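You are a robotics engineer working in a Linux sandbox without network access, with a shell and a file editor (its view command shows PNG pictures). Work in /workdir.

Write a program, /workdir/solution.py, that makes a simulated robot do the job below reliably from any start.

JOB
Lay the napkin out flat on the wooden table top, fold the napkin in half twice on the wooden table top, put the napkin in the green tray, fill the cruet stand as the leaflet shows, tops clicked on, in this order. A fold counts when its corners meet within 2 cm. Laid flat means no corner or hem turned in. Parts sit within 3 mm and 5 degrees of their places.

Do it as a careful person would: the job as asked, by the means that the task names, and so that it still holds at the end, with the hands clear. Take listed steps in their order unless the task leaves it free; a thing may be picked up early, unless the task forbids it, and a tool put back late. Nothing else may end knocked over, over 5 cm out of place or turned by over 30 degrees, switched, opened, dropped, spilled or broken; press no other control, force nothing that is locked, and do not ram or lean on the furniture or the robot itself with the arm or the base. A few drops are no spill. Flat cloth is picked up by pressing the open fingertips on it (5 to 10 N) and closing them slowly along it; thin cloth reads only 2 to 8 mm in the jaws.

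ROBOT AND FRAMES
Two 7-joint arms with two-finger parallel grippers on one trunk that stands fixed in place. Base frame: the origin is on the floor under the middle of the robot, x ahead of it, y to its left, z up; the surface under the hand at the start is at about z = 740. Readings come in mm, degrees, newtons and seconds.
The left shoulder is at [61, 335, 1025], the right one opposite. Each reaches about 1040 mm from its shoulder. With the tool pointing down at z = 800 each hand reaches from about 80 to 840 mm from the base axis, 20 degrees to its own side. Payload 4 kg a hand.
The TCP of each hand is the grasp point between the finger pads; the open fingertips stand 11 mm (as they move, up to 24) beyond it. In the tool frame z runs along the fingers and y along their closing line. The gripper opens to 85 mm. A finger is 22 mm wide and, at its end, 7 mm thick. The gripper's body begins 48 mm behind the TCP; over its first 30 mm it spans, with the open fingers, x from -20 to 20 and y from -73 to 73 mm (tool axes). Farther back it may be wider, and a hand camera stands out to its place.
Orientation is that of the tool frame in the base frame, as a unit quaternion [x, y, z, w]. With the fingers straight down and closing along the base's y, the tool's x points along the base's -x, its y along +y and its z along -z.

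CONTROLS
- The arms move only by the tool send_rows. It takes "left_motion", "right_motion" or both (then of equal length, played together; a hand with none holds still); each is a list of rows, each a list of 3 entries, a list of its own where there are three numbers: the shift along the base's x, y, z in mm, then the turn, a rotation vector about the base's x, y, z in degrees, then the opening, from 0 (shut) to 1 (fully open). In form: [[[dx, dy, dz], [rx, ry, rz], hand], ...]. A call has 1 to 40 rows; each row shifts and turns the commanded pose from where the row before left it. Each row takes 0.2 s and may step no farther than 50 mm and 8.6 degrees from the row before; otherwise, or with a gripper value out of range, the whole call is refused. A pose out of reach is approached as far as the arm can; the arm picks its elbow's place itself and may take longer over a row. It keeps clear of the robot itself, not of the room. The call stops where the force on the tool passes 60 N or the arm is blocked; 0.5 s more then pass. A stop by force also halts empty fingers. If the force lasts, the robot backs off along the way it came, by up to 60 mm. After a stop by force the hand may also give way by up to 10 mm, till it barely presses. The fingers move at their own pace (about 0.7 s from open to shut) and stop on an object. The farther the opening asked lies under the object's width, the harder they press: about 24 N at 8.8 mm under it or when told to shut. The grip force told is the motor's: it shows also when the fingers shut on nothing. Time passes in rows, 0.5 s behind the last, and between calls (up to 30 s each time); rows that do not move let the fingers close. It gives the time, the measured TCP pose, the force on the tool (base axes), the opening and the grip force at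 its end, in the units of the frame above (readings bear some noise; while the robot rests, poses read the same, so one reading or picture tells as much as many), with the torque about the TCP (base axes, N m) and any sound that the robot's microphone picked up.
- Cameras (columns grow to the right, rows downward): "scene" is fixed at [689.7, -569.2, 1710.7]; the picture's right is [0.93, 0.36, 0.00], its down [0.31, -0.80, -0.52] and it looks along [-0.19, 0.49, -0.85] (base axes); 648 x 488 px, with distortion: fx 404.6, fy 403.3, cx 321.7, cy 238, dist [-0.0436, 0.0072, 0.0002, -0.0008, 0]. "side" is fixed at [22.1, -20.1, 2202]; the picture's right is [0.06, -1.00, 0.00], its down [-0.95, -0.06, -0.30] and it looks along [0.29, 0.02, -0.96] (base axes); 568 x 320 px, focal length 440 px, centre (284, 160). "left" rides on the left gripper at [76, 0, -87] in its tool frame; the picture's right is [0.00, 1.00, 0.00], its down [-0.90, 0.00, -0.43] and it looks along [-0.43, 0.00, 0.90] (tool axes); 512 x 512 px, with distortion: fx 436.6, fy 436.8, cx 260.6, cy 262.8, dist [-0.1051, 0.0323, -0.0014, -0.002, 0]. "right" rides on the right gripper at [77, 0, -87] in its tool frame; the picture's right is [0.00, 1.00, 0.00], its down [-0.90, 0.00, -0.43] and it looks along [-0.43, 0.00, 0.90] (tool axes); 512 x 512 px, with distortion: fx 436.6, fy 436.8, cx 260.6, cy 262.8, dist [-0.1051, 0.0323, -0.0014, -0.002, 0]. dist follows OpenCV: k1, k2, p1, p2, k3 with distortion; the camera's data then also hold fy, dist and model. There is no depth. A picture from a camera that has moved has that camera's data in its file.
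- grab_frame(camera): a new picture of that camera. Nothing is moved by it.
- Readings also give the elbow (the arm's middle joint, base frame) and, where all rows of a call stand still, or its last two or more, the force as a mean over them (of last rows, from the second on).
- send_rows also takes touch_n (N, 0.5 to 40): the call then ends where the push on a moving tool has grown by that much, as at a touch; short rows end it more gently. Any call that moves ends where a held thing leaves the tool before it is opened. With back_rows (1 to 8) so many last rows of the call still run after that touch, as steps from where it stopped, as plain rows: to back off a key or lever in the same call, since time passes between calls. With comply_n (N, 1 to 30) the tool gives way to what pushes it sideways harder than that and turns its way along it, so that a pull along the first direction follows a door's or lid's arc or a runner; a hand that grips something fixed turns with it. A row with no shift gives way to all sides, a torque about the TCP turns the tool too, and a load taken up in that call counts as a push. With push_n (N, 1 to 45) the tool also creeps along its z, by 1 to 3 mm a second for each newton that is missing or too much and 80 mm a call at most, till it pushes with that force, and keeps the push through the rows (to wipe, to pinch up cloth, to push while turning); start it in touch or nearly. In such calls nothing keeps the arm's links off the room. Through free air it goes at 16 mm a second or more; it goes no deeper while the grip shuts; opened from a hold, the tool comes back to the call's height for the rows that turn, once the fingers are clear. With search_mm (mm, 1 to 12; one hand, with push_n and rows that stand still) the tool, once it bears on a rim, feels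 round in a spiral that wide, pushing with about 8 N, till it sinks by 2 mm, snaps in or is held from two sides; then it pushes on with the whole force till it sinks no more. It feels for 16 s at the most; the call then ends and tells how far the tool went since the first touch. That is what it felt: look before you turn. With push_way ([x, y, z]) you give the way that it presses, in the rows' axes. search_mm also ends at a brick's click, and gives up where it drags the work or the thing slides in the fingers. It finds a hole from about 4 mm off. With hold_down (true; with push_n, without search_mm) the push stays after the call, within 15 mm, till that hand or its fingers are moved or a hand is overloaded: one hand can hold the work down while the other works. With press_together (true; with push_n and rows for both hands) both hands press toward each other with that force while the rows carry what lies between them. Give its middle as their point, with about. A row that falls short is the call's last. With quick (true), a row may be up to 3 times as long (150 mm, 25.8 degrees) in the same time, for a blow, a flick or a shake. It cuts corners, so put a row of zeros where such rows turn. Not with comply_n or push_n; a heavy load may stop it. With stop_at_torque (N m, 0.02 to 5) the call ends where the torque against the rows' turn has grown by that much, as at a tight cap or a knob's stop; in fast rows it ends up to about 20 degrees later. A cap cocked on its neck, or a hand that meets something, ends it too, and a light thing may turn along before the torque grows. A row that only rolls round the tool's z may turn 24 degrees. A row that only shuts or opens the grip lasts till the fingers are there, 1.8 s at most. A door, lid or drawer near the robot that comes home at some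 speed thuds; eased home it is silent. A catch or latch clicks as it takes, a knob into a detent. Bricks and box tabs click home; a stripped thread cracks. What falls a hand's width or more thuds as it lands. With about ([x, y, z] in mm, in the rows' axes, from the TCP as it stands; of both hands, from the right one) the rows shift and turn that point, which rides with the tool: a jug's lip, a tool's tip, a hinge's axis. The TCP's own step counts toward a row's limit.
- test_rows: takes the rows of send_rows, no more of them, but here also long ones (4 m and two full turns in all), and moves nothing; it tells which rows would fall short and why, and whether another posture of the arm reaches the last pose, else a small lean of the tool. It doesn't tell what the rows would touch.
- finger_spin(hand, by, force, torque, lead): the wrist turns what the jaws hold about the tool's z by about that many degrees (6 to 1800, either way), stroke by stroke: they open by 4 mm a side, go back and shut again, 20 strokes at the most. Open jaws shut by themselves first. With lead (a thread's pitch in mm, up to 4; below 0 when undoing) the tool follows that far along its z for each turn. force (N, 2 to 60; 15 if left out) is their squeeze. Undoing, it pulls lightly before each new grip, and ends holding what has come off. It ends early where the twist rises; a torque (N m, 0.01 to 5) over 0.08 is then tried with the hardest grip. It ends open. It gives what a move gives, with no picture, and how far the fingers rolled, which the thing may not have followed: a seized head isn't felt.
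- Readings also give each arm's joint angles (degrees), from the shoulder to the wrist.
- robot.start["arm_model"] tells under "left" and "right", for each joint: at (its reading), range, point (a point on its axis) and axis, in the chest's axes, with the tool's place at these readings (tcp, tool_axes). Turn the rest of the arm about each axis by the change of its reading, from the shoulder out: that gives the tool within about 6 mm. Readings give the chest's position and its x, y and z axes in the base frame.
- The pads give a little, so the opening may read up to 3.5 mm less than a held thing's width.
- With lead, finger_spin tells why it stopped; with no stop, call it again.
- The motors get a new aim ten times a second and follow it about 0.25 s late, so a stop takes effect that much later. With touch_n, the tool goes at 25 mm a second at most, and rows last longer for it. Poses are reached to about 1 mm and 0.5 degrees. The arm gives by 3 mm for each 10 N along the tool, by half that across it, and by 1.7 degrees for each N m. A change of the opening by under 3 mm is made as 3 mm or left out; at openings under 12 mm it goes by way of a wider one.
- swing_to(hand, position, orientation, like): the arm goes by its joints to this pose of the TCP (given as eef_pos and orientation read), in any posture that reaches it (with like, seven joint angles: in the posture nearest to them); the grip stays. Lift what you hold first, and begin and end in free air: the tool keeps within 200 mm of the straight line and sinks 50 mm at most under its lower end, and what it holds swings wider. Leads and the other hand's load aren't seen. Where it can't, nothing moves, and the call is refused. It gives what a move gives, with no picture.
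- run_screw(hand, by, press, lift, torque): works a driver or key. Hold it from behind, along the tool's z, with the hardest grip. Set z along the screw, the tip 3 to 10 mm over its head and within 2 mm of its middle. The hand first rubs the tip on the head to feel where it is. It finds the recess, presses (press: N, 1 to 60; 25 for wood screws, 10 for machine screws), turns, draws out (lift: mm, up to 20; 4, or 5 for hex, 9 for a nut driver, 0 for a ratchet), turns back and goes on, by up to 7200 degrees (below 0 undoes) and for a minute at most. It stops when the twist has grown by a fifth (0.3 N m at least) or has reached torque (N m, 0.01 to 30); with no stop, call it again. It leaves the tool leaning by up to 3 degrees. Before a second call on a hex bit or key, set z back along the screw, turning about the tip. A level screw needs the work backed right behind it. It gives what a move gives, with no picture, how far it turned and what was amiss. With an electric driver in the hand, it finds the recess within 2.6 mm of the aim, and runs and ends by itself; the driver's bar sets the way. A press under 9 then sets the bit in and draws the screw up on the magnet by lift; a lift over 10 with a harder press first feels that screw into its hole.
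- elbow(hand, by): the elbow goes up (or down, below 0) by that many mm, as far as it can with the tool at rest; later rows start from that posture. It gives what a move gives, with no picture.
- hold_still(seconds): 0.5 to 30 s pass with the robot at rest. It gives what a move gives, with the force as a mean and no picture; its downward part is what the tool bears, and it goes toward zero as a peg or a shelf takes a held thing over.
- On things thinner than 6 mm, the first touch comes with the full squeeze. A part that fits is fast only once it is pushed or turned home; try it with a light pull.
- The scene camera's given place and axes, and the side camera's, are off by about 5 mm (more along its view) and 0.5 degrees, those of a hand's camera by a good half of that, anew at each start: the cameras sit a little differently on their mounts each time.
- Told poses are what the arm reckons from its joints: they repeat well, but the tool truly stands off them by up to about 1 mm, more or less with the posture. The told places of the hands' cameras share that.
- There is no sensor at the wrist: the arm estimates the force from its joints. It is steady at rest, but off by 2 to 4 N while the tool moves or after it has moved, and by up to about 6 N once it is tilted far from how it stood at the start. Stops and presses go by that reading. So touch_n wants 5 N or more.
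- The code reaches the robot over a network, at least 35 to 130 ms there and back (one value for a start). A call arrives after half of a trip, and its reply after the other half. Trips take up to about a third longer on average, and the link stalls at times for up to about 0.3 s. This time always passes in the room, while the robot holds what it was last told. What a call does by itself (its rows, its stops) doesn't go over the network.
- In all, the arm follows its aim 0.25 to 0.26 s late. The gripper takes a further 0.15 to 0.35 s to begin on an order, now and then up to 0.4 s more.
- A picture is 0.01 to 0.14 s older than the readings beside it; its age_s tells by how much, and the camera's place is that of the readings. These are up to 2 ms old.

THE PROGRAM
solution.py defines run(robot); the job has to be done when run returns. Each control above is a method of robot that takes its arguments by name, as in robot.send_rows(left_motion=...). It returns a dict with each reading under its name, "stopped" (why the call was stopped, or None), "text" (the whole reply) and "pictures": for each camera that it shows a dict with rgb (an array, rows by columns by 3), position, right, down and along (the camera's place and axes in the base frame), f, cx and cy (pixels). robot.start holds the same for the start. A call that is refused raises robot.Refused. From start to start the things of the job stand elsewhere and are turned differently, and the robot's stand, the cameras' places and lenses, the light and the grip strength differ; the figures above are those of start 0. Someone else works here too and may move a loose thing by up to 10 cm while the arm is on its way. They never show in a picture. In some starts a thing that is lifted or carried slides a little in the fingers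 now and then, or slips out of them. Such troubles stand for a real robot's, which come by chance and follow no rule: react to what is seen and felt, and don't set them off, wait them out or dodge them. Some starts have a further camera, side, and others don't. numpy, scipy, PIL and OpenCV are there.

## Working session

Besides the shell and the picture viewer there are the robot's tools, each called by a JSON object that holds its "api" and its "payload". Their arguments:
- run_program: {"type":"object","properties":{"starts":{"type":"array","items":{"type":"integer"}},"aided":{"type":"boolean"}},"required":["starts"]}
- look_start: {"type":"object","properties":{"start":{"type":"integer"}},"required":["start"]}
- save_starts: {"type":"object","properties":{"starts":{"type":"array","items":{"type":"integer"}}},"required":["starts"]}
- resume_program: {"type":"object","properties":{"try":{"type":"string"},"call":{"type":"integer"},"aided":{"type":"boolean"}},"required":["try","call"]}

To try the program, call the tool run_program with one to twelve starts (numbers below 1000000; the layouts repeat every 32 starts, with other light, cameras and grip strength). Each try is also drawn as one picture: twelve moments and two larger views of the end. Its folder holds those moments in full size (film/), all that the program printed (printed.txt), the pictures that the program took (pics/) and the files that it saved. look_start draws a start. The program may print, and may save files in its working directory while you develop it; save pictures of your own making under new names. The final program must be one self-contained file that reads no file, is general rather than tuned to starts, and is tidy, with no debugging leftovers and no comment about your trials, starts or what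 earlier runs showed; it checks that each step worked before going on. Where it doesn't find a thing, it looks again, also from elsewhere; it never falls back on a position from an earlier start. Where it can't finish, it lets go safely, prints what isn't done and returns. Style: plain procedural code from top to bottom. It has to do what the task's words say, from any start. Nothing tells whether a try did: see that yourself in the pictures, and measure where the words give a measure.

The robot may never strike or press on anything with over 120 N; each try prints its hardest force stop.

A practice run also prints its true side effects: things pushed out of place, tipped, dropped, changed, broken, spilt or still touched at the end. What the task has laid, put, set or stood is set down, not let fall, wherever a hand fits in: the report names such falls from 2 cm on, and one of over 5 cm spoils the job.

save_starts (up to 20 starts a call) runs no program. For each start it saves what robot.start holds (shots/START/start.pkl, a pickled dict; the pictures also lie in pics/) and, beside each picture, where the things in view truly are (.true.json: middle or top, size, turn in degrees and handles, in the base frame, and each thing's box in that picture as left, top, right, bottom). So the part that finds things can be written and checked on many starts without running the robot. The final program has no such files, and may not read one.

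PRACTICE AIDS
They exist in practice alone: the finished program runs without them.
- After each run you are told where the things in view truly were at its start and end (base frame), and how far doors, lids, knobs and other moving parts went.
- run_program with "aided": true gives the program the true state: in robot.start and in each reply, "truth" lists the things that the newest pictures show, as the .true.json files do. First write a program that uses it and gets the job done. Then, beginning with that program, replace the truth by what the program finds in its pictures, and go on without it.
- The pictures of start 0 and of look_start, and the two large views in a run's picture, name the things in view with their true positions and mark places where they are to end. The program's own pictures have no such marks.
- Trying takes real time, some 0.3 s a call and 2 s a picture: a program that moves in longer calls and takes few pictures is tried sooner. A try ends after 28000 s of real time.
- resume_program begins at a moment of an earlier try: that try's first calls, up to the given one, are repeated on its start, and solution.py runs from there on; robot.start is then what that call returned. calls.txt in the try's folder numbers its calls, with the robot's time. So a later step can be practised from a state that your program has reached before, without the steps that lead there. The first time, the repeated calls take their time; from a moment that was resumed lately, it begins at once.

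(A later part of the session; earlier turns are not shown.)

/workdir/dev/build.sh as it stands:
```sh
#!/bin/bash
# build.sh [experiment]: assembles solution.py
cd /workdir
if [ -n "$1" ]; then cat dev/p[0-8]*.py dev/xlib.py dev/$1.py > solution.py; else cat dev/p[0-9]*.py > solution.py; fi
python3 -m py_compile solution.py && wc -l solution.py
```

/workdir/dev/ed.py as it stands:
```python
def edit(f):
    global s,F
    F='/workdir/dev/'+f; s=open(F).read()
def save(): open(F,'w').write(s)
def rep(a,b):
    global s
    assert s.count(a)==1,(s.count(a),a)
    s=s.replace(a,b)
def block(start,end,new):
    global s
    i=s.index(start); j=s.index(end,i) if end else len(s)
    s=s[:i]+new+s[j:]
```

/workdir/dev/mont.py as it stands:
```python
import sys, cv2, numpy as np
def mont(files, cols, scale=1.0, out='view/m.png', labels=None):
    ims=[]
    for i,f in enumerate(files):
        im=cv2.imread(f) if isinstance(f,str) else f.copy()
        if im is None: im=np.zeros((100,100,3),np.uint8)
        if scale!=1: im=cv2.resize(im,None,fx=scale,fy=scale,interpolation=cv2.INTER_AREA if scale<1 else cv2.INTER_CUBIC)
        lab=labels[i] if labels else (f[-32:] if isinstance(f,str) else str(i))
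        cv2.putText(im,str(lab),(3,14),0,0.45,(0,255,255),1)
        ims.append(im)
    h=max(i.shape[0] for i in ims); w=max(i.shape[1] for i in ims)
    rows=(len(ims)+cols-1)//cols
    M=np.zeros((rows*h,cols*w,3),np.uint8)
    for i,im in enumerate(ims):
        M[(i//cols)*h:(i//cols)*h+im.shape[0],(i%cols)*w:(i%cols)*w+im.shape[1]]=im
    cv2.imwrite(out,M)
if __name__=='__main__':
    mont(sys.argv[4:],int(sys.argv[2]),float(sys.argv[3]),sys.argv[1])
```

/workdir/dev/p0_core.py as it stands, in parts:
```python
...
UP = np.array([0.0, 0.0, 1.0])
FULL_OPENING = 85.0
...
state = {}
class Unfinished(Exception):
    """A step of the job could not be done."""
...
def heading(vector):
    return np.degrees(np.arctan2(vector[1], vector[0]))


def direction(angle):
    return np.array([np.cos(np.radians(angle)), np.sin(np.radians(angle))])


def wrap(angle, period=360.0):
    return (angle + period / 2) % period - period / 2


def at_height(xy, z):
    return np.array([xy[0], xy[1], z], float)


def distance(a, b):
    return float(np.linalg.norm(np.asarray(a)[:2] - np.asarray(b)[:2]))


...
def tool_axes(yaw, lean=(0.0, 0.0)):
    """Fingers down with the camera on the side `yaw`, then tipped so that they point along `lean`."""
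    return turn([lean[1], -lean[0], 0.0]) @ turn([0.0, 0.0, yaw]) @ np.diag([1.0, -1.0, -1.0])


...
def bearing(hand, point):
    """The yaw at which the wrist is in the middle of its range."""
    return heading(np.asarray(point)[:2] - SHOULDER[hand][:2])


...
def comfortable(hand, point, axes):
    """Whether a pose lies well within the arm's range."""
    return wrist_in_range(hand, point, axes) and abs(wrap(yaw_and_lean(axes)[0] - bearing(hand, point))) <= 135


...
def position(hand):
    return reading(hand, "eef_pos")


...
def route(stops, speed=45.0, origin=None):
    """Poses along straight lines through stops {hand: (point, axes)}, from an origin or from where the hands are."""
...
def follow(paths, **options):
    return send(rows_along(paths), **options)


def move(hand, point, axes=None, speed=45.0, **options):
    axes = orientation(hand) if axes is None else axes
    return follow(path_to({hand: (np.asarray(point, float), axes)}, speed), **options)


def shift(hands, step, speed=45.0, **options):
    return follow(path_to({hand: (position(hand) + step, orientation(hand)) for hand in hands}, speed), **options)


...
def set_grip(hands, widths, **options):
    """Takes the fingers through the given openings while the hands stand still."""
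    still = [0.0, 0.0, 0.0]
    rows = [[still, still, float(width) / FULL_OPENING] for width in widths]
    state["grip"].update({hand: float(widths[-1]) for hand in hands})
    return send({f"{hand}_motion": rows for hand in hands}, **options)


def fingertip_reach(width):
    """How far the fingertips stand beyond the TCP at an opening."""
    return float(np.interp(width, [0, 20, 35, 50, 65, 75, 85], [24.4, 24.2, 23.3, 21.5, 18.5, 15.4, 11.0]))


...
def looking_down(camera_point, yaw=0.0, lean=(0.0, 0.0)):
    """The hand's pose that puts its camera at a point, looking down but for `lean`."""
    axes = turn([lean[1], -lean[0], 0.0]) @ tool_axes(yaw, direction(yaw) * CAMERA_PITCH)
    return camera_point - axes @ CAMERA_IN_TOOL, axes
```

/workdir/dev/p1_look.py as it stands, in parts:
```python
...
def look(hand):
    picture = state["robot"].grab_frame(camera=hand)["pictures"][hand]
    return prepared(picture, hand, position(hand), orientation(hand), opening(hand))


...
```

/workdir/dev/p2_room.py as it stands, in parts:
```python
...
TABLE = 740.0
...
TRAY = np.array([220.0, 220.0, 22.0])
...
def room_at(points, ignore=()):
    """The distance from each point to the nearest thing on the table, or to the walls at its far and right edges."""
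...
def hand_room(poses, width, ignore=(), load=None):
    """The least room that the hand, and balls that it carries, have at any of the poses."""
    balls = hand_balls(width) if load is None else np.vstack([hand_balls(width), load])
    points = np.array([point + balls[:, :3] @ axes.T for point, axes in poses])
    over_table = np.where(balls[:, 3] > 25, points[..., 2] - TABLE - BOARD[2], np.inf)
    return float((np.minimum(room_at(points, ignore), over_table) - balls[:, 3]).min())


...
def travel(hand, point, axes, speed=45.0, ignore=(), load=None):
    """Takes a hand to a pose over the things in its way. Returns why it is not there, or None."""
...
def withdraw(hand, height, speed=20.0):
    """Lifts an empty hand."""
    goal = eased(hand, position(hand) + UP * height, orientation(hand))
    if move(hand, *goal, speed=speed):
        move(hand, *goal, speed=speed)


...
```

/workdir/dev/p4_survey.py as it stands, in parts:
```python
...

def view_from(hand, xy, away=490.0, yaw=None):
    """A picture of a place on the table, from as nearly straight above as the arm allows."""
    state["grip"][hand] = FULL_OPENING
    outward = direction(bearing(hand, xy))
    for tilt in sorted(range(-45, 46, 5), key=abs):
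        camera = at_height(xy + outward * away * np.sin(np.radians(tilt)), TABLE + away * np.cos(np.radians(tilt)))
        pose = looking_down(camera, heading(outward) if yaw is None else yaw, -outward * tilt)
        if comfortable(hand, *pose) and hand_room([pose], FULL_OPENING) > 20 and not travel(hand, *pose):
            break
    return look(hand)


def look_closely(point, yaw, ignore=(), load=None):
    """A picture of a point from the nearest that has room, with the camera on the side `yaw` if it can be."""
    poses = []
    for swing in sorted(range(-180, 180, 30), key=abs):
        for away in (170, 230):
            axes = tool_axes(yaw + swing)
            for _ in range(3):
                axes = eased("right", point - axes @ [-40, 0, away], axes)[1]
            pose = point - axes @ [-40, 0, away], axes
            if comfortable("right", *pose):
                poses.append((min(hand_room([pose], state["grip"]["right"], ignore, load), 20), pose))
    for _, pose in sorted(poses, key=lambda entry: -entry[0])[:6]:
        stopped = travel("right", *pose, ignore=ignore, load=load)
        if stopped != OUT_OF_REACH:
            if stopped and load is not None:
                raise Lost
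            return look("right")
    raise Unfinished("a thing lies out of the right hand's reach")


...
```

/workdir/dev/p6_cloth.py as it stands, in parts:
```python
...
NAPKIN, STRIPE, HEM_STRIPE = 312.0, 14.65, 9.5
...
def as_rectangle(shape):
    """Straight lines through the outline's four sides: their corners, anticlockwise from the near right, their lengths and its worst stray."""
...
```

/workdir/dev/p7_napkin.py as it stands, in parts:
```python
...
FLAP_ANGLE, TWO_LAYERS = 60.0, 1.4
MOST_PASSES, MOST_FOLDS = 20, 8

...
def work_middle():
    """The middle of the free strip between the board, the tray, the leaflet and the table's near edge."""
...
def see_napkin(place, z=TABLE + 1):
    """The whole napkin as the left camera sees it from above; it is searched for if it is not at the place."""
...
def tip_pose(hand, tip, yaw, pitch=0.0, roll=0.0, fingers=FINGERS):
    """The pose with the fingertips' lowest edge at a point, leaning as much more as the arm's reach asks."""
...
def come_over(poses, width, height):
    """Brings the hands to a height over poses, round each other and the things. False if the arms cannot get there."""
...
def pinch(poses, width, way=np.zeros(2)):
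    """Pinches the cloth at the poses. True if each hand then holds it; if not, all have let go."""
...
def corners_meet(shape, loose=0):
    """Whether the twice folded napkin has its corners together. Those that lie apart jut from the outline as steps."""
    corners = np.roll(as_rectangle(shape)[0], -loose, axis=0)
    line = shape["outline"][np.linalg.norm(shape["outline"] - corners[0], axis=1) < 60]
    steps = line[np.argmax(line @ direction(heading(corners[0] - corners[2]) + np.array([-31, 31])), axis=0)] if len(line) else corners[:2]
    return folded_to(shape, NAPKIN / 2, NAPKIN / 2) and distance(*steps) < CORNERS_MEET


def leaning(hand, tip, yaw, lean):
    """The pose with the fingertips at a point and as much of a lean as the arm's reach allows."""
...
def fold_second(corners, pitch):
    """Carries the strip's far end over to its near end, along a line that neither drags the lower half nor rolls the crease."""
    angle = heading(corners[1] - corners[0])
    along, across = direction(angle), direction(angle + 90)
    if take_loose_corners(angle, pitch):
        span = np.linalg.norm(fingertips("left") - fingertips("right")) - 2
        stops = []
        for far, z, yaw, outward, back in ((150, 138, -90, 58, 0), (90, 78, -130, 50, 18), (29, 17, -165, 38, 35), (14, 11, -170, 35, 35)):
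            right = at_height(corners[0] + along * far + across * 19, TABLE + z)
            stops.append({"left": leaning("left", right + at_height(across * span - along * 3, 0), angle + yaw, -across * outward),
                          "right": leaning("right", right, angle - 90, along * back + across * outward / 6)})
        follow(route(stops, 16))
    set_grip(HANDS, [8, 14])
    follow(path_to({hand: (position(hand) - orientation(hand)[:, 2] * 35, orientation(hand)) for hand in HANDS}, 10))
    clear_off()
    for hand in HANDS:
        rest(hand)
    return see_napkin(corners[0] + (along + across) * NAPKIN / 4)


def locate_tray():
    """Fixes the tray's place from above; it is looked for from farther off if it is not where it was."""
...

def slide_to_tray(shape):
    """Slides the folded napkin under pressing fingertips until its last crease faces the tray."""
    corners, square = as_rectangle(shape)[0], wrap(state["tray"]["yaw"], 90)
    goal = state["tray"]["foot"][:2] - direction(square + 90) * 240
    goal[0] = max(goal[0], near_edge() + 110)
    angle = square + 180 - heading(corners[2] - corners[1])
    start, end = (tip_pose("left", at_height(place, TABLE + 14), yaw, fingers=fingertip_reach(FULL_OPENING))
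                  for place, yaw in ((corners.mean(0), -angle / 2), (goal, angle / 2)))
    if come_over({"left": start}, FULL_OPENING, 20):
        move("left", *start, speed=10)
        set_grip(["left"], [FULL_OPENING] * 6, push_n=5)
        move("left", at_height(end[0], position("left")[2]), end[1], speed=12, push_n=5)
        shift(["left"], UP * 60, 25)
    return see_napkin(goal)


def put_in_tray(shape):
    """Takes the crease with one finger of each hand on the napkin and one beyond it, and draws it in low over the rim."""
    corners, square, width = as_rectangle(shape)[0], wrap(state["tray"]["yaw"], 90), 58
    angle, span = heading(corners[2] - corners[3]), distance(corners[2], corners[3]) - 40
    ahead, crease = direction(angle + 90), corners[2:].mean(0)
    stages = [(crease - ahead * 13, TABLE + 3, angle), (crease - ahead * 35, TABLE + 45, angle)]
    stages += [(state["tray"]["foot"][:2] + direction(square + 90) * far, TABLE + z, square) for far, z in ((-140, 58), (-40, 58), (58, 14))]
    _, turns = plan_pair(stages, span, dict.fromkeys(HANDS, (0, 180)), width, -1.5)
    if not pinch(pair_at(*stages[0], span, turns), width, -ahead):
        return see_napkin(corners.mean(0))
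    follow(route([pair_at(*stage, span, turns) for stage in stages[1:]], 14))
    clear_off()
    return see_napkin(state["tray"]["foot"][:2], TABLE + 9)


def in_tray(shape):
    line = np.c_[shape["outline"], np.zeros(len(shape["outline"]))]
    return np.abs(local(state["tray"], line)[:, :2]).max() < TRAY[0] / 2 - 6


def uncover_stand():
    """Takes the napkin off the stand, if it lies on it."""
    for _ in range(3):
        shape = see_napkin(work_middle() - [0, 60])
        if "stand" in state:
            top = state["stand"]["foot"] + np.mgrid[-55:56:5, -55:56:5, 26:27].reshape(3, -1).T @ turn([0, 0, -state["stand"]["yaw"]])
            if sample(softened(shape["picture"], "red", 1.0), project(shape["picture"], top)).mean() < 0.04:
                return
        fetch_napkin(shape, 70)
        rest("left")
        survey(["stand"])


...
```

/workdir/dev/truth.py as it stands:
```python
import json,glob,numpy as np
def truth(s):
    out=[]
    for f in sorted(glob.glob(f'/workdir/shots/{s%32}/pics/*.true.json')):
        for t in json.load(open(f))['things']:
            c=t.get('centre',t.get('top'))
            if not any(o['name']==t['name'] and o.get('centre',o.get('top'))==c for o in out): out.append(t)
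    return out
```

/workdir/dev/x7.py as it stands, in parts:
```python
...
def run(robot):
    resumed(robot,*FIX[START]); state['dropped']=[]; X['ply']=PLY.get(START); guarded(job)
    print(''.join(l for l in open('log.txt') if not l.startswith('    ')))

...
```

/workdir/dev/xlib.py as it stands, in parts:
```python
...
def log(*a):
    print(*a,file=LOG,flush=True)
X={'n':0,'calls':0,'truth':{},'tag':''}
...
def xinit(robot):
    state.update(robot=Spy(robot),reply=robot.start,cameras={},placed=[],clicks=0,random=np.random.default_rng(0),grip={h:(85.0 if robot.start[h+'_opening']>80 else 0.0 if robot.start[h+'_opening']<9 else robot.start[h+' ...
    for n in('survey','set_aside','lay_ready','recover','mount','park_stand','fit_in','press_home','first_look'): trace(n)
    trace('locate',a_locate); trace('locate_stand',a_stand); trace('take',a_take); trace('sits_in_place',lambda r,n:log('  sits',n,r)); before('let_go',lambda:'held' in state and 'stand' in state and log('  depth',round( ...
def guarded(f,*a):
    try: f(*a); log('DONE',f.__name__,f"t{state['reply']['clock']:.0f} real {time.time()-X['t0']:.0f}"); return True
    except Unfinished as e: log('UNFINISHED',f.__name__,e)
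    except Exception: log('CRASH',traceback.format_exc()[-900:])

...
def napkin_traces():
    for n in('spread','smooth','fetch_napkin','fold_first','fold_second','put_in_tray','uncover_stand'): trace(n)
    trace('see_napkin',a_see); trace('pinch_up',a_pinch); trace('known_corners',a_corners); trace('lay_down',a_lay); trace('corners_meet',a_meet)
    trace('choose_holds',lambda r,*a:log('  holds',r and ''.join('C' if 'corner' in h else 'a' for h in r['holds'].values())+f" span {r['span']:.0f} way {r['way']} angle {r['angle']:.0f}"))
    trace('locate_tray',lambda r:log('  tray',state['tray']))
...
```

View /workdir/view/a.png

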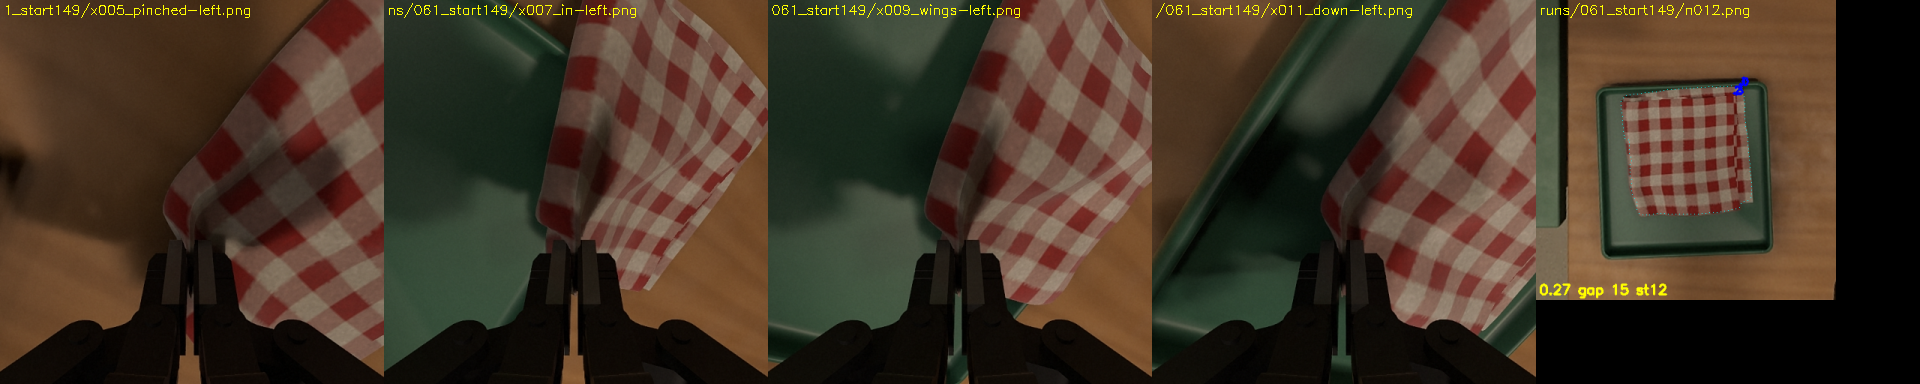

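```bash
cd /workdir
cat dev/ed.py; python3 - <<'E'
exec(open('/workdir/dev/ed.py').read())
edit('p7_napkin.py')
import re
src=open('/workdir/dev/p7_napkin.py').read()
i=src.index('def slide_to_tray'); j=src.index('def in_tray')
new='''def slide_to_tray(shape):
    """Slides the folded napkin under pressing fingertips until its closed corner points into the tray."""
    corners, ahead = as_rectangle(shape)[0], wrap(state["tray"]["yaw"], 90) + TRAY_APPROACH
    goal, angle = state["tray"]["foot"][:2] - direction(ahead) * 275, ahead - heading(corners[2] - corners[0])
    while room_at(at_height(goal + direction(ahead - 90) * NAPKIN / 2.8, TABLE), ["tray"]) < 15:
        goal[0] -= 5
    start, end = (tip_pose("left", at_height(place, TABLE + 14), yaw, fingers=fingertip_reach(FULL_OPENING))
                  for place, yaw in ((corners.mean(0), -angle), (goal, 0)))
    if come_over({"left": start}, FULL_OPENING, 20):
        move("left", *start, speed=10)
        set_grip(["left"], [FULL_OPENING] * 6, push_n=5)
        move("left", at_height(end[0], position("left")[2]), end[1], speed=12, push_n=5)
        shift(["left"], UP * 60, 25)
    return see_napkin(goal)


def put_in_tray(shape):
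    """Takes the closed corner with one finger on the napkin and one beyond it, and draws it in straight and low over the rim."""
    corners, middle, square = as_rectangle(shape)[0], state["tray"]["foot"][:2], wrap(state["tray"]["yaw"], 90)
    closed = min(corners, key=lambda corner: distance(corner, middle))
    ahead, width, inset = heading(closed - corners.mean(0)), 60, 50
    start, end = closed - direction(ahead) * inset, middle + direction(square + 137) * 76
    pose = tip_pose("left", at_height(start + direction(ahead) * width / 2, TABLE + 2), ahead - 90, 0, -3, fingertip_reach(width))
    if not pinch({"left": pose}, width, -direction(ahead)):
        return see_napkin(corners.mean(0))
    follow(route([{"left": leaning("left", at_height(start + (end - start) * share, TABLE + z), ahead + (square + 131 - ahead) * share - 90,
                                   -direction(ahead) * back)}
                  for share, z, back in ((0.06, 45, 12), (0.2, 58, 20), (0.45, 58, 20), (0.7, 55, 20), (1, 14, 20))], 14))
    set_grip(["left"], [13, 25, 37, 37])
    withdraw("left", 80)
    return see_napkin(middle, TABLE + 9)


'''
src=src[:i]+new+src[j:]
i=src.index('        for _ in range(3):\n            if corners_meet(shape):')
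src=src[:i]+'''        if not corners_meet(shape):
            continue
        locate_tray()
        shape = slide_to_tray(see_napkin(shape["cells"].mean(0)))
        for _ in range(3):
            if distance(shape["cells"].mean(0), state["tray"]["foot"]) > TRAY[0]:
                shape = put_in_tray(shape)
        if in_tray(shape) and corners_meet(shape, 1):
            return
    raise Unfinished("the napkin could not be folded neatly and put in the tray")
'''
src=src.replace('MOST_PASSES, MOST_FOLDS = 20, 8','# The heading, from the tray\'s own, along which the napkin is drawn in: near the tray\'s diagonal, but clear of the leaflet.\nTRAY_APPROACH = 122.0\nMOST_PASSES, MOST_FOLDS = 20, 8')
open('/workdir/dev/p7_napkin.py','w').write(src)
E
cat dev/m4.py | head -30; cat dev/x8.py; cat dev/nl.py; grep -v "^    " runs/049_start149/log.txt | cut -c1-200
```

```text
def edit(f):
    global s,F
    F='/workdir/dev/'+f; s=open(F).read()
def save(): open(F,'w').write(s)
def rep(a,b):
    global s
    assert s.count(a)==1,(s.count(a),a)
    s=s.replace(a,b)
def block(start,end,new):
    global s
    i=s.index(start); j=s.index(end,i) if end else len(s)
    s=s[:i]+new+s[j:]
import sys
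exec(open('/workdir/dev/mock2.py').read().split('import os\n')[0])
FIXT={}
for n in (map(int,sys.argv[1:]) if len(sys.argv)>1 else range(32)):
    R=R2(n); state.clear(); state.update(robot=R,reply=R.start,grip={h:85. for h in HANDS},cameras={},placed=[],clicks=0,random=np.random.default_rng(0),dropped=[])
    for k in('board','tray','leaflet'): state[k]=R.T[k]
    for h in HANDS: R.P[h]=REST[h].copy(); R.A[h]=tool_axes(0)
    state['reply']=R.reply(); m=work_middle(); out=[]; t0=time.time(); S=[shape_of(square(m+[-78,55],78,78))]
    stage(R,'',see,m+[-78,55])
    out.append(stage(R,'sl',lambda:S.append(slide_to_tray(S[0]))))
    C=S[1]['outline'].mean(0); C=C+(square(0*C,78,78)@turn([0,0,-wrap(state['tray']['yaw'],90)])[:2,:2])
    out.append(stage(R,'tr',put_in_tray,shape_of(C)))
    print(n,state['tray']['foot'][:2],round(wrap(state['tray']['yaw'],90)),C.mean(0),near_edge(),*out,flush=True)
def own():
    return np.array(true_of('napkin')[0]['own_corners'])
def ply(tag,cams=('scene',)):
    for c in cams: X['tag']=tag+'-'+c; state['robot'].grab_frame(camera=c)
    if not true_of('napkin'): return log('  PLY',tag,'unseen')
    C=own()[X['ply']]; m=C[1]*[1,1,0]+[0,0,740]
    log('  PLY',tag,X['file'][:4],'B',m[:2].round(),*(f"{n}{(c-m).round().astype(int).tolist()}".replace(' ','') for n,c in zip('ABCD',C)),'max',round(max(distance(a,b) for a in C for b in C)),[opening(h) for h in HANDS])
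def true_margin(shape):
    c=as_rectangle(shape)[0]; u=unit(c[2:4].mean(0)-c[:2].mean(0)); A,B,C,D=np.array(shape['truth']['own_corners'])[X['ply']][:,:2]
    log('  MARGIN',shape['file'],'far',((A-B)@u).round(1),'near',((D-C)@u).round(1),'along',(A-B)[0].round(),(D-C)[0].round(),'width',distance(c[2:4].mean(0),c[:2].mean(0)).__round__())
    return ((A-B)+(D-C))@u/2
def fold_first(shape):
    middle, corners = work_middle(), as_rectangle(shape)[0]
    T=np.array(shape['truth']['own_corners']); X['ply']=[int(np.argmin(np.linalg.norm(T[:,:2]-corners[k],axis=1))) for k in (1,2,3,0)]
    far, near = (hem_middle(shape["picture"], *corners[pair]) for pair in ([1, 2], [3, 0]))
    centre, span, start, end = (far + near) / 2 - [0,X['off']], distance(far, near) - 32, middle - [0, 140], middle + [0, 125]
    stages = [(centre, TABLE, heading(far - near)), (start, TABLE + 165, 0), (end, TABLE, 0)]
    _, ((_, _, angle), (_, _, square), _), turns = both_ways(stages, span, (0, 180), 38)
    if pinch(pair_at(centre, TABLE, angle, span, turns), 38):
        follow(route([pair_at(centre - [0, 30], TABLE + 170, angle, span, turns)], 20)); ply('hang1')
        lay_down(start, end, TABLE, 135, square, span * 1.02, turns); ply('laid1')
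        clear_off()
    return see_napkin(middle)
def draw_top_layer(shape,by):
    c=as_rectangle(shape)[0]; closed,loose=c[2:4].mean(0),c[:2].mean(0); u=unit(closed-loose)
    spot=closed-u*(40 if by>0 else 110)
    pose=tip_pose('left',at_height(spot,TABLE+6),heading(u)-180,fingers=fingertip_reach(FULL_OPENING))
    if come_over({'left':pose},FULL_OPENING,25):
        move('left',*pose,speed=10)
        set_grip(['left'],[FULL_OPENING]*5,push_n=4); p=position('left')
        shift(['left'],at_height(u*by,0),3,push_n=3); log('  drew',round(by,1),position('left')-p)
        shift(['left'],UP*45,25)
    return see_napkin(c.mean(0))
def fold_second(shape):
    for _ in range(2):
        m=true_margin(shape)
        if 6.5<m<12: break
        shape=draw_top_layer(shape,9-m)
    else: true_margin(shape)
    corners = as_rectangle(shape)[0]; pitch,width,inset=X['pitch'],X['width'],3.5
    middle = np.array([work_middle()[0], corners.mean(0)[1]])
    closed, loose = (hem_middle(shape["picture"], *corners[pair]) for pair in ([2, 3], [0, 1]))
    across, angle = unit(closed - loose), heading(closed - loose)
    left, right = closed - across * 15, loose + across * (inset+11*np.cos(np.radians(pitch)))
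    centre, span, start, end = (left + right) / 2, distance(left, right), middle - [175, 0], middle + [95, 0]
    turns = {"left": (0, -8, 0), "right": (180, -pitch, 0)}
    poses=pair_at(centre,TABLE,angle,span,turns); log('  gap',round(gap_between(poses,width)),'span',round(span))
    if come_over(poses,width,50):
        follow(path_to({hand: (point - axes[:, 2] * 14, axes) for hand, (point, axes) in poses.items()}, 15)); ply('over',('right',))
        pinch_up(poses,width); ply('pinched',('right',))
        follow(route([pair_at(centre - [30, 0], TABLE + 170, angle, span, turns)], 20))
        follow(route([pair_at(start, TABLE + 170, 90, span * 1.015, turns)], 25)); ply('hang2',('right','scene'))
        lay_down(start, end, TABLE, 132, 90, span * 1.015, turns); ply('laid2',('right',))
        set_grip(HANDS, [0] * 4, push_n=4)
        shift(HANDS, np.array([45.0, 0.0, 0.0]), 6, push_n=4); ply('dragged',('right',))
        clear_off()
    s=see_napkin(middle + [55, 0]); ply('FOLDED'); return s
def job():
    shape=fold_first(lay_flat())
    if not folded_to(shape,NAPKIN,NAPKIN/2): log('  NOT folded_to')
    shape=fold_second(shape); corners_meet(shape)
    locate_tray(); shape=put_in_tray(see_napkin(shape["cells"].mean(0))); ply('TRAY'); log('  in tray',in_tray(shape)); corners_meet(shape)
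def run(robot):
    xinit(robot); napkin_traces(); globals().update(MOST_PASSES=9,MOST_FOLDS=2)
    k=int(abs(robot.start['right_eef_pos'][0])*10+abs(robot.start['left_eef_pos'][1])*10)
    X.update(off=4.5,pitch=(14,22)[k%2],width=(40,48)[k//2%2]); log('VARIANT',X['pitch'],X['width'])
    trace('nothing_turned_in',lambda r,s:log('  flat?',bool(r),round(open_share(s),3)))
    f=choose_holds
    def capped(*a):
        if state['reply']['clock']>380: raise Unfinished('time cap')
        return f(*a)
    globals()['choose_holds']=capped
    if guarded(first_look):
        for step in (clear_work_area,job): guarded(step) or let_go_safely()
import sys,re,glob
for d in sorted(glob.glob(f'/workdir/runs/{sys.argv[1]}_*'),key=lambda d:int(d.split('start')[1])):
    if len(sys.argv)>2 and d.split('start')[1] not in sys.argv[2:]: continue
    out=[]
    for l in open(d+'/log.txt'):
        l=l.strip()
        if l.startswith('SEE'): m=re.match(r'SEE n(\d+).png (.*?) +st',l); out.append(f'[{m[2]}]')
        elif l.startswith('holds'): w=l.split(); out.append(w[1]+(('+' if w[5]=='1' else '-') if len(w)>2 else ''))
        elif l.startswith(('smooth','fetch','fold_','put_in')): out.append(l.split()[0].replace('_napkin','').replace('fold_','F').upper()[:5])
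        elif l.startswith('pinch') and ' o0.' in l: out.append('miss')
        elif l.startswith('MEET'): out.append('meet'+l.split()[1][0])
        elif l.startswith(('DONE','UNFIN','CRASH','Not done')): out.append('\n   <'+l[:110]+'>')
    print(d.split('/')[-1],' '.join(out))
  SEE n001.png 0.98  st4 sides [310. 315. 307. 308.] z [1. 1. 1. 1.] top 746.0 mid [503.   5.]
fold_first {} c3 t133
  pinch 38 l yaw 3 lean 0 o2.0 r yaw 3 lean 0 o2.0
  laid [ 496. -153.] [496. 112.] span 282 l o2.0 err 1 r o2.0 err 1
(array([[341.9, -30.7],
  AT strip x003 A[656,-30,2] B[659,-30,1] C[346,-27,1] D[343,-28,2] l[637,112,6]o2.0 r[428,-30,337]o85.2 gap 188 c19
fold_second  0 c19 t172
  AT taken x004 A[622,-38,34] B[624,-42,35] C[348,-27,1] D[345,-29,2] l[554,62,103]o2.0 r[612,-20,33]o2.0 gap 103 c25
  K in right [18.0, 0.0, -9.0] [22.0, 1.0, -12.0]
  AT down x005 A[352,-25,16] B[350,-30,19] C[341,-29,1] D[339,-30,2] l[351,113,11]o2.0 r[356,-7,11]o2.4 gap 96 c27
  SEE n006.png 0.27 gap 8 st4 sides [159. 163. 158. 162.] z [2. 1. 4. 3.] top 754.0 mid [403.  59.]
  PLY FOLDED x007 B [338. -26.] A[2,4,3] B[0,0,4] C[3,-2,1] D[0,-4,2] max 8 [85.2, 85.2]
  MEET True 0.27 gap 8 st4 [4, 6, 6] [[338, -30, 2], [341, -28, 1], [338, -26, 4], [340, -22, 3]]
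True c 38
put_in_tray {} c38 t222
  pinch 38 l yaw 8 lean 12 o1.6
  AT sled0.4 x009 A[418,-5,3] B[431,-2,4] C[422,-10,1] D[421,-12,2] l[470,137,21]o1.6 r[480,-430,285]o85.2 gap 523 c47
  AT sled0.6 x011 A[469,48,3] B[488,61,2] C[474,45,1] D[475,42,2] l[462,185,65]o1.6 r[480,-430,285]o85.2 gap 562 c50
  AT sled0.8 x013 A[497,138,3] B[531,169,10] C[504,138,1] D[505,135,2] l[459,281,52]o1.6 r[480,-430,285]o85.2 gap 659 c53
  AT sled1 x015 A[498,220,8] B[531,254,6] C[508,221,6] D[507,219,7] l[456,374,16]o1.6 r[480,-430,285]o85.2 gap 757 c56
  SEE n016.png 0.26 gap 47 st17 sides [165. 156. 161. 166.] z [7. 6. 6. 8.] top 774.0 mid [451. 314.]
  PLY TRAY x017 B [532. 253.] A[-34,-33,8] B[0,0,6] C[-24,-32,6] D[-25,-34,7] max 47 [84.8, 85.2]
  MEET False 0.26 gap 47 st17 [13, 14, 15] [[507, 219, 7], [508, 221, 6], [532, 253, 6], [498, 220, 8]]
False True
DONE job t258 real 759
```

```bash
cd /workdir && python3 - <<'E'
exec(open('/workdir/dev/ed.py').read())
edit('p7_napkin.py')
rep("(29, 17, -165, 38, 35), (14, 11, -170, 35, 35)","(25, 17, -165, 38, 35), (10, 11, -170, 35, 35)")
rep("across * 19, TABLE","across * 15, TABLE")
save()
E
python3 dev/nl.py 038 | cut -c1-330; python3 - <<'E'
import glob,re,subprocess
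F=[]
for d in sorted(glob.glob('/workdir/runs/038_*')):
    L=open(d+'/log.txt').read().split('\n'); last=None; got=0
    for i,l in enumerate(L):
        m=re.match(r' +SEE (n\d+.png)',l)
        if m:
            if got: F.append(d+'/'+m[1]); break
            last=m[1]
        if l.startswith('spread'): got=1; F.append(d+'/'+last)
subprocess.run(['python3','/workdir/dev/mont.py','/workdir/view/a.png','6','0.8']+F)
E
```

```text
038_start128 
   <DONE first_look t15 real 33> [0.32] 
   <DONE clear_work_area t82 real 145> [0.34] CC+ [0.92] SMOOT [0.96] SMOOT [0.97] CC- [0.96] SMOOT [0.98] CC- [0.96] SMOOT [0.98] CC- [0.97] CC+ [0.98] 
   <UNFINISHED job time cap>
038_start130 
   <DONE first_look t15 real 33> [0.35] 
   <DONE clear_work_area t82 real 138> [0.35] CC- [0.47] CC+ [0.35] CC+ [0.35] CC- [0.37] CC+ [0.67] CC+ [0.88] CC- [0.92] SMOOT [0.92] 
   <UNFINISHED job time cap>
038_start133 
   <DONE first_look t15 real 33> [0.37] 
   <DONE clear_work_area t71 real 114> [0.37] CC- [0.4] CC+ [0.96] SMOOT [0.98] CC+ miss [0.92] SMOOT [0.96] SMOOT [0.96] CC+ [0.94] SMOOT [0.94] CC+ miss [0.94] SMOOT [0.98] 
   <UNFINISHED job time cap>
038_start134 
   <DONE first_look t15 real 33> [0.35] 
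   <DONE clear_work_area t81 real 136> [0.35] CC+ [0.97] FFIRS [0.51 gaps 5,6] FSECO [0.5 gaps 5,6] [0.51 gaps 4,6] [0.29 gaps 8,21] meetF [0.29 gaps 8,21] PUT_I [0.31 gaps 16,27] meetF 
   <DONE job t275 real 788>
038_start136 
   <DONE first_look t14 real 32> [0.29] 
   <DONE clear_work_area t62 real 116> [0.29] CC+ [0.95] SMOOT [0.98] FFIRS [0.52 gaps 4,11] FSECO [0.52 gaps 4,12] [0.52 gaps 2,12] [0.25 gap 24] meetF [0.25 gap 24] PUT_I [0.28 gap 27] meetF 
   <DONE job t284 real 776>
038_start138 
   <DONE first_look t14 real 31> [0.37] 
   <DONE clear_work_area t91 real 144> [0.37] CC+ [0.93] SMOOT [0.96] CC+ miss [0.96] SMOOT [0.98] FFIRS [0.49 gaps 3,5] FSECO [0.5 gaps 3,6] [0.5 gaps 3,6] [0.25 gap 16] meetT [0.25 gap 16] PUT_I [0.27 gap 32] meetF 
   <DONE job t359 real 941>
038_start140 
   <DONE first_look t14 real 32> [0.33] 
   <DONE clear_work_area t79 real 146> [0.34] CC+ [0.84] SMOOT [0.8] CC+ [0.95] SMOOT [0.99] CC+ [0.97] CC+ miss [0.94] SMOOT [0.96] CC+ [0.93] SMOOT [0.98] 
   <UNFINISHED job time cap>
038_start142 
   <DONE first_look t14 real 34> [0.38] 
   <DONE clear_work_area t80 real 131> [0.38] CC+ [0.96] SMOOT [0.98] CC+ miss [0.93] SMOOT [0.97] CC- [0.97] CC- [0.94] SMOOT [0.93] CC- [0.93] SMOOT [0.93] 
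   <UNFINISHED job time cap>
038_start146 
   <DONE first_look t14 real 29> [0.38] 
   <DONE clear_work_area t82 real 201> [0.48] None FETCH [0.26] aC+ [0.57] CC- [0.88] SMOOT [0.83] CC+ [0.87] SMOOT [0.88] CC+ [0.88] SMOOT [0.88] 
   <UNFINISHED job time cap>
038_start149 
   <DONE first_look t14 real 30> [0.34] 
   <DONE clear_work_area t63 real 105> [0.34] CC+ [0.95] SMOOT [0.98] FFIRS [0.5 gaps 3,6] FSECO [0.5 gaps 3,4] [0.49 gaps 3,4] [0.28 gaps 7,29] meetF [0.28 gaps 7,29] PUT_I [0.29 gaps 1,24] meetF 
   <DONE job t275 real 798>
038_start152 
   <DONE first_look t15 real 32> [0.35] 
   <DONE clear_work_area t91 real 150> [0.35] CC+ [0.92] SMOOT [0.94] CC- [0.92] SMOOT [0.98] FFIRS [0.3 gaps 11,26] FSECO [0.36 gaps 36,40] [0.38 gaps 31,48] [0.25] meetF [0.25] PUT_I [0.24] meetF 
   <DONE job t386 real 1068>
038_start155 
   <DONE first_look t15 real 34> [0.27] 
   <DONE clear_work_area t69 real 125> [0.28] CC- [0.42] CC+ [0.71] CC+ [0.78] CC+ [0.69] CC+ [0.76] CC- [0.77] CC- [0.74] CC+ [0.91] SMOOT [0.85] 
   <UNFINISHED job time cap>
```

View /workdir/view/a.png

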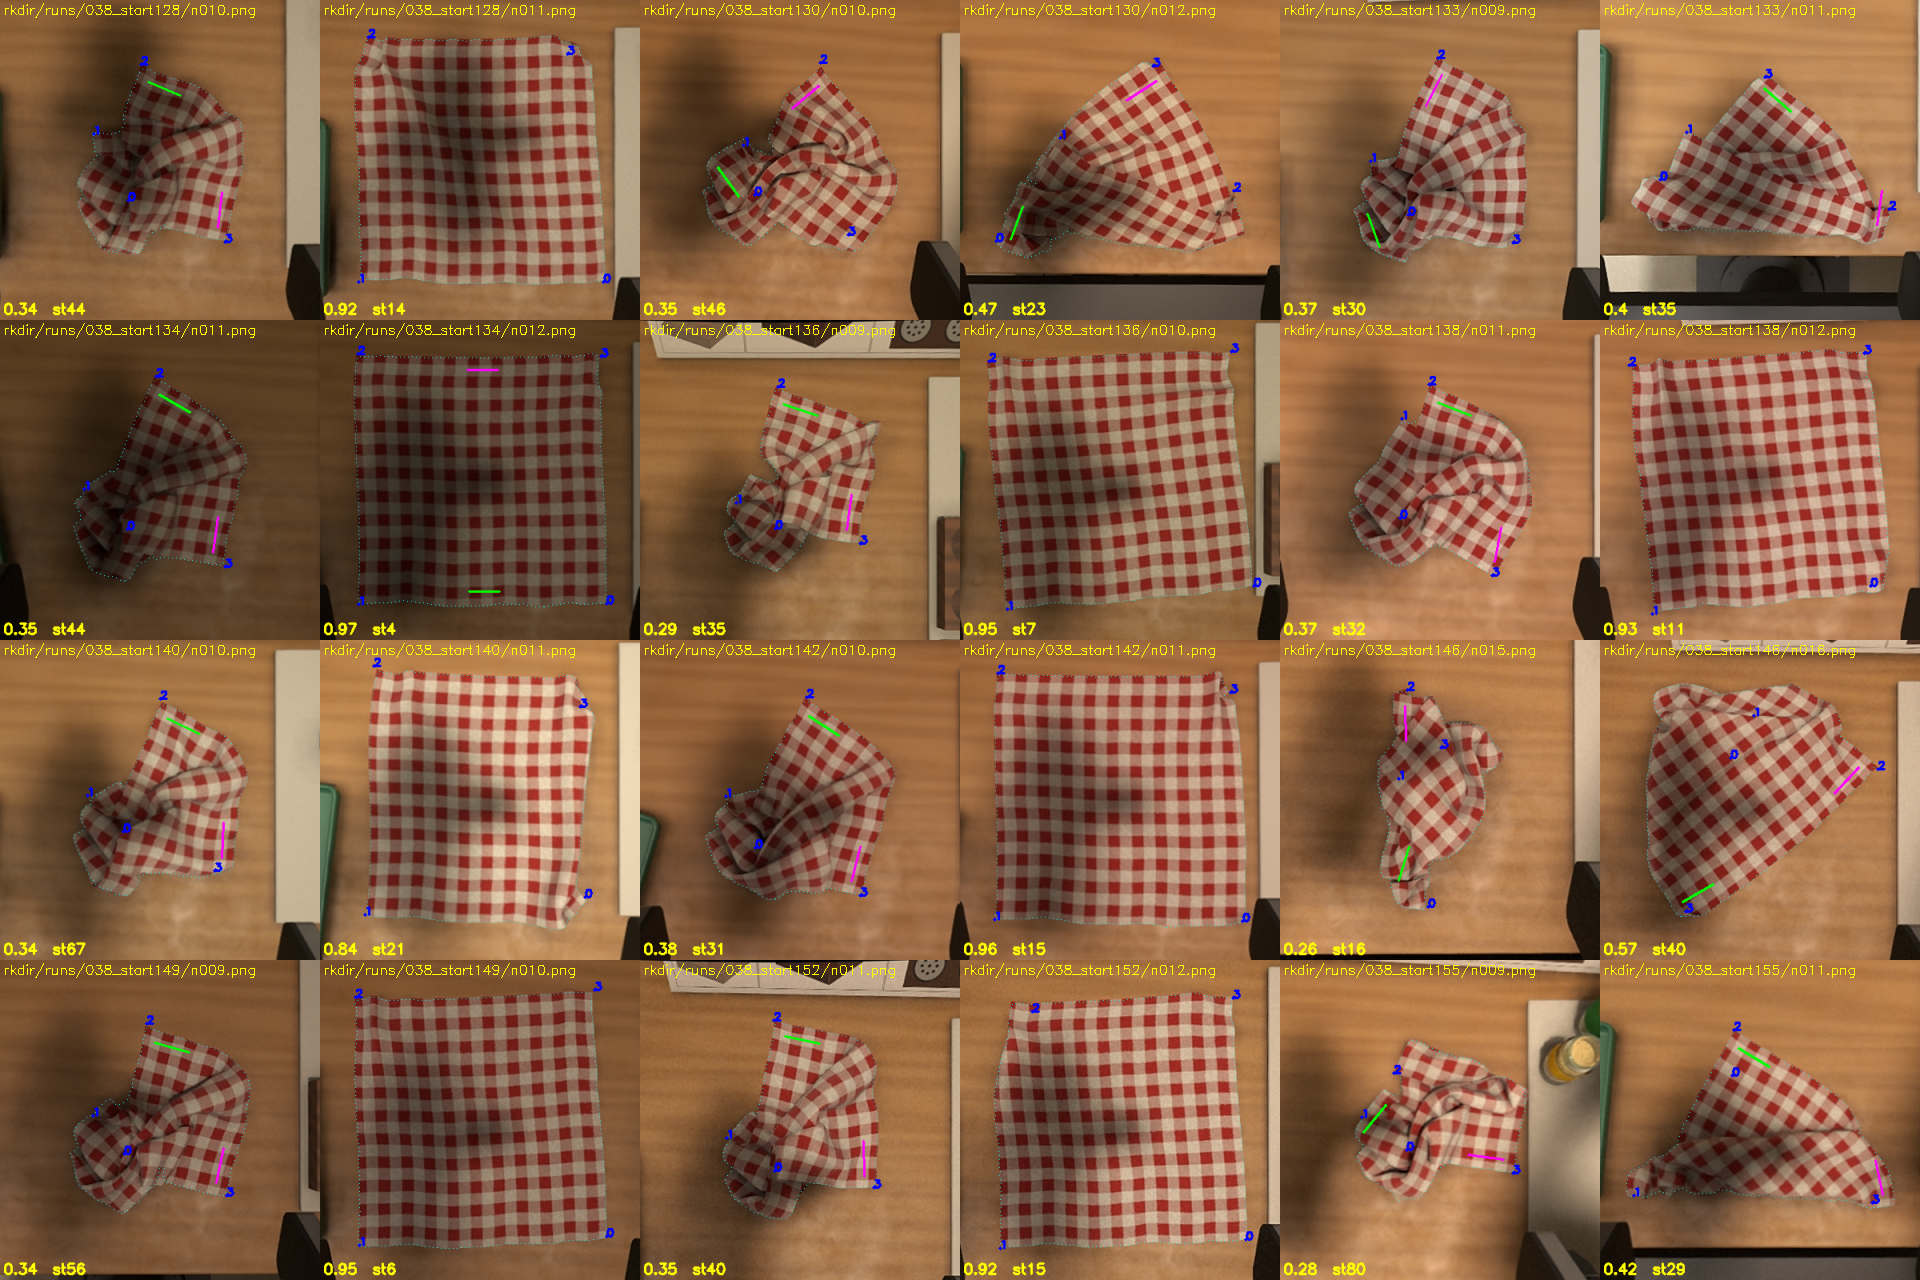

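```bash
cd /workdir && cat dev/v.py; cat dev/t11.py | head -30; ls runs/037_*/x*see_napkin*.png runs/038_*/x*.png runs/024_*/x*see*.png 2>/dev/null | grep -c see_nap; for s in 130 133 155 146; do grep -m2 "corners" runs/038_start$s/log.txt; done; nproc; grep -n "def plan_view" -A14 dev/p3_find.py; grep -n "def on_table" -A5 dev/p3_find.py
```

```text
import glob,json,numpy as np,cv2,sys,time
src=''.join(open(f).read() for f in sorted(glob.glob('/workdir/dev/p[0-8]*.py')))
exec(src,globals())
RUNS=sorted({p.split('/')[-1] for p in glob.glob('/workdir/runs/020_*')},key=lambda r:int(r.split('start')[1]))
def raw(f):
    c=json.load(open(f[:-4]+'.json')); c['rgb']=cv2.imread(f)[:,:,::-1].copy(); return c
def pic(f,hand=None):
    c=raw(f); tr=c.pop('truth',None); hand=hand or c.get('hand') or ('left' if 'overL' in f or 'tray' in f else 'right')
    p=prepared(c,hand,np.array(c['tcp']),np.array(c['axes']),c['opening']); p['truth']=tr or []; p['file']=f; return p
def files(run,tag=''): return sorted(glob.glob(f'/workdir/runs/{run}/x*{tag}*.png'))
def begin(run):
    state.clear(); state['cameras']={}
    return [pic(f) for f in files(run,'over')]
def thing(p,name): return [t for t in p['truth'] if t['name']==name]
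def crop(p,centre,half=40,scale=4,marks=(),gain=1.0):
    u,v=project(p,centre); h=int(half); M=np.array([[scale,0,-(u-h)*scale],[0,scale,-(v-h)*scale]],float)
    im=cv2.warpAffine(np.clip(p['rgb'][:,:,::-1]*gain,0,255).astype(np.uint8),M,(2*h*scale,2*h*scale),flags=cv2.INTER_CUBIC)
    for pts,col in marks:
        for q in project(p,np.asarray(pts,float).reshape(-1,3)): cv2.circle(im,tuple(np.round(M@[*q,1]).astype(int).tolist()),1,col,-1)
    return im
from mont import mont
from truth import truth
np.set_printoptions(suppress=True,linewidth=170,precision=1)
def tr0(run,name): return [t for t in truth(int(run.split('start')[1])) if t['name']==name]
def fixtures(P):
    b=state['board']=find_patch(P,'grey',BOARD,748,np.array([500,-375]),160,[-4,0,4])
    state['tray']=find_patch(P,'tray',TRAY,760,b['foot'][:2]+[-80,610],120,range(-20,21,5)); state['leaflet']=find_leaflet(P)
exec(open('/workdir/dev/v.py').read())
def setup(run):
    state.clear(); state['cameras']={}; F=files(run); P=[pic(F[0]),pic(F[1])]
    T={t['name']:t for t in truth(int(run.split('start')[1])%32) if 'centre' in t}
    for k,n in (('board','white serving board'),('tray','green tray')): state[k]={'foot':at_height(T[n]['centre'],740),'yaw':T[n]['yaw']+90}
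    state['leaflet']=find_leaflet(P)
def load(run,n):
    p=pic(files(run)[n-1]); t=thing(p,'napkin')[0]; s=napkin_shape([p],np.array(t['centre'][:2])); s['picture']=p; s['truth']=t; return s
def plan(s,marks=(),R=190,k=1.3):
    p=s['picture']; o=np.arange(-R,R,1/k); mid=(s['outline'].min(0)+s['outline'].max(0))/2; P=np.stack(np.meshgrid(mid[0]-o,mid[1]-o,[741.],indexing='ij'),-1)[:,:,0]
    im=cv2.remap(np.clip(p['rgb'][:,:,::-1]*1.3,0,255).astype(np.uint8),project(p,P).astype(np.float32),None,cv2.INTER_CUBIC); px=lambda q:(int(round((mid[1]-q[1]+R)*k)),int(round((mid[0]-q[0]+R)*k)))
    for q in s['outline'][::3]: cv2.circle(im,px(q),0,(255,255,0),-1)
    for q in s['truth']['own_corners']: cv2.circle(im,px(q),2,(255,0,0),-1)
    for a,b,col in marks: cv2.line(im,px(a),px(b),col,1)
    cv2.putText(im,f"{p['file'].split('start')[1][:8]} {s['truth']['lies_open']}",(4,im.shape[0]-8),0,0.6,(0,255,255),2); return im
def sheet(ims,cols,f='/workdir/view/a.png'):
    ims=ims+[ims[0]*0]*(-len(ims)%cols); cv2.imwrite(f,np.vstack([np.hstack(ims[i:i+cols]) for i in range(0,len(ims),cols)]))
if __name__=='__main__':
    ims=[]
    for run,ns in (('96',(12,19,23)),('103',(18,23)),('100',(13,)),('122',(12,))):
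        run='037_start'+run; setup(run)
        for n in ns:
            try: s=load(run,n)
            except Exception as e: print(run,n,e); continue
            c=as_rectangle(s)[0]; ims.append(plan(s,[(a,b,(0,255,0)) for a,b in zip(c,np.roll(c,1,0))]))
            C=np.array(s['truth']['own_corners']); print(run,n,[round(distance(a,b)) for a,b in zip(C,np.roll(C,1,0))],round(len(s['cells'])/312**2,3),s['truth']['lies_open'])
    sheet(ims,4)
459
  corners 0.45(10):1/59 0.42(11):2/7 0.38(01):1/11 0.29(10):0/68
  corners 0.60(00):0/7 0.41(11):3/9 0.34(11):2/57 0.28(00):1/53
  corners 0.68(11):2/2 0.38(10):1/61 0.31(10):1/1
  corners 0.71(01):3/7 0.69(01):1/2 0.63(10):0/49 0.60(11):2/39 0.39(01):0/20
  corners 0.81(10):3/1 0.63(10):2/49 0.41(00):2/22 0.37(10):1/26
  corners 0.73(10):3/30 0.64(11):2/3 0.39(00):1/9
  corners 0.64(10):3/25 0.43(11):2/2
  corners 0.40(11):2/19
2
183:def plan_view(pictures, name, middle, reach, z, cell):
184-    """A cue as seen from straight above, and the places of its cells."""
185-    offsets = np.arange(-reach, reach + 1, cell)
186-    places = np.stack(np.meshgrid(middle[0] + offsets, middle[1] + offsets, [z], indexing="ij"), -1)[:, :, 0]
187-    pixels = [project(picture, places) for picture in pictures]
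188-    clear = [sample(picture["clear"], pixel) for picture, pixel in zip(pictures, pixels)]
189-    total = sum(sample(softened(picture, name, 1.0), pixel) * seen for picture, pixel, seen in zip(pictures, pixels, clear))
190-    return total / (sum(clear) + 1e-3), places
191-
192-
193-def find_patch(pictures, colour, size, z, near, reach, yaws):
194-    """A level rectangle of one colour on the wood, within reach of a point."""
195-    layer, places = plan_view(pictures, colour, near, reach + 250, z, 5)
196-    inner, outer = (ndimage.uniform_filter(layer, (size[:2] + margin) // 5) for margin in (0, 60))
197-    fit = (2.2 * inner - 1.5 * outer) * (np.abs(places[..., :2] - near).max(-1) <= reach)
88:def on_table(points):
89-    """Whether points lie on the free table top, in front of the leaflet or beside it."""
90-    table = box_distance(points[..., :2] - state["board"]["foot"][:2] - TABLE_MIDDLE, TABLE_SIZE / 2) < 0
91-    behind = local(state["leaflet"], points)
92-    return table & ((behind[..., 0] < 0) | (np.abs(behind[..., 1]) > LEAFLET_WIDTH / 2))
93-
```

```bash
cd /workdir && python3 - <<'E'
exec(open('/workdir/dev/ed.py').read())
edit('p4_survey.py')
block('def view_from','def look_closely','''def view_from(hand, xy, away=490.0, yaw=None, aslant=0.0):
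    """A picture of a place on the table from above, or `aslant` from the left, as nearly as the arm allows."""
    state["grip"][hand] = FULL_OPENING
    outward = direction(bearing(hand, xy))
    for tilt in sorted(range(-45, 46, 5), key=abs):
        lean = -outward * tilt - [0, aslant]
        pose = looking_down(at_height(xy, TABLE) - away * tool_axes(0.0, lean)[:, 2], heading(outward) if yaw is None else yaw, lean)
        if comfortable(hand, *pose) and hand_room([pose], FULL_OPENING) > 20 and not travel(hand, *pose):
            break
    return look(hand)


''')
save()
E
cat > dev/x9.py <<'E'
def run(robot):
    xinit(robot); napkin_traces()
    if guarded(first_look):
        s=see_napkin(work_middle()); m=(s['outline'].min(0)+s['outline'].max(0))/2
        for a in (12,22): X['tag']=f'aslant{a}'; view_from('left',m-[45,0],520,0.0,a)
E
dev/build.sh x9
```

```text
2114 solution.py
```

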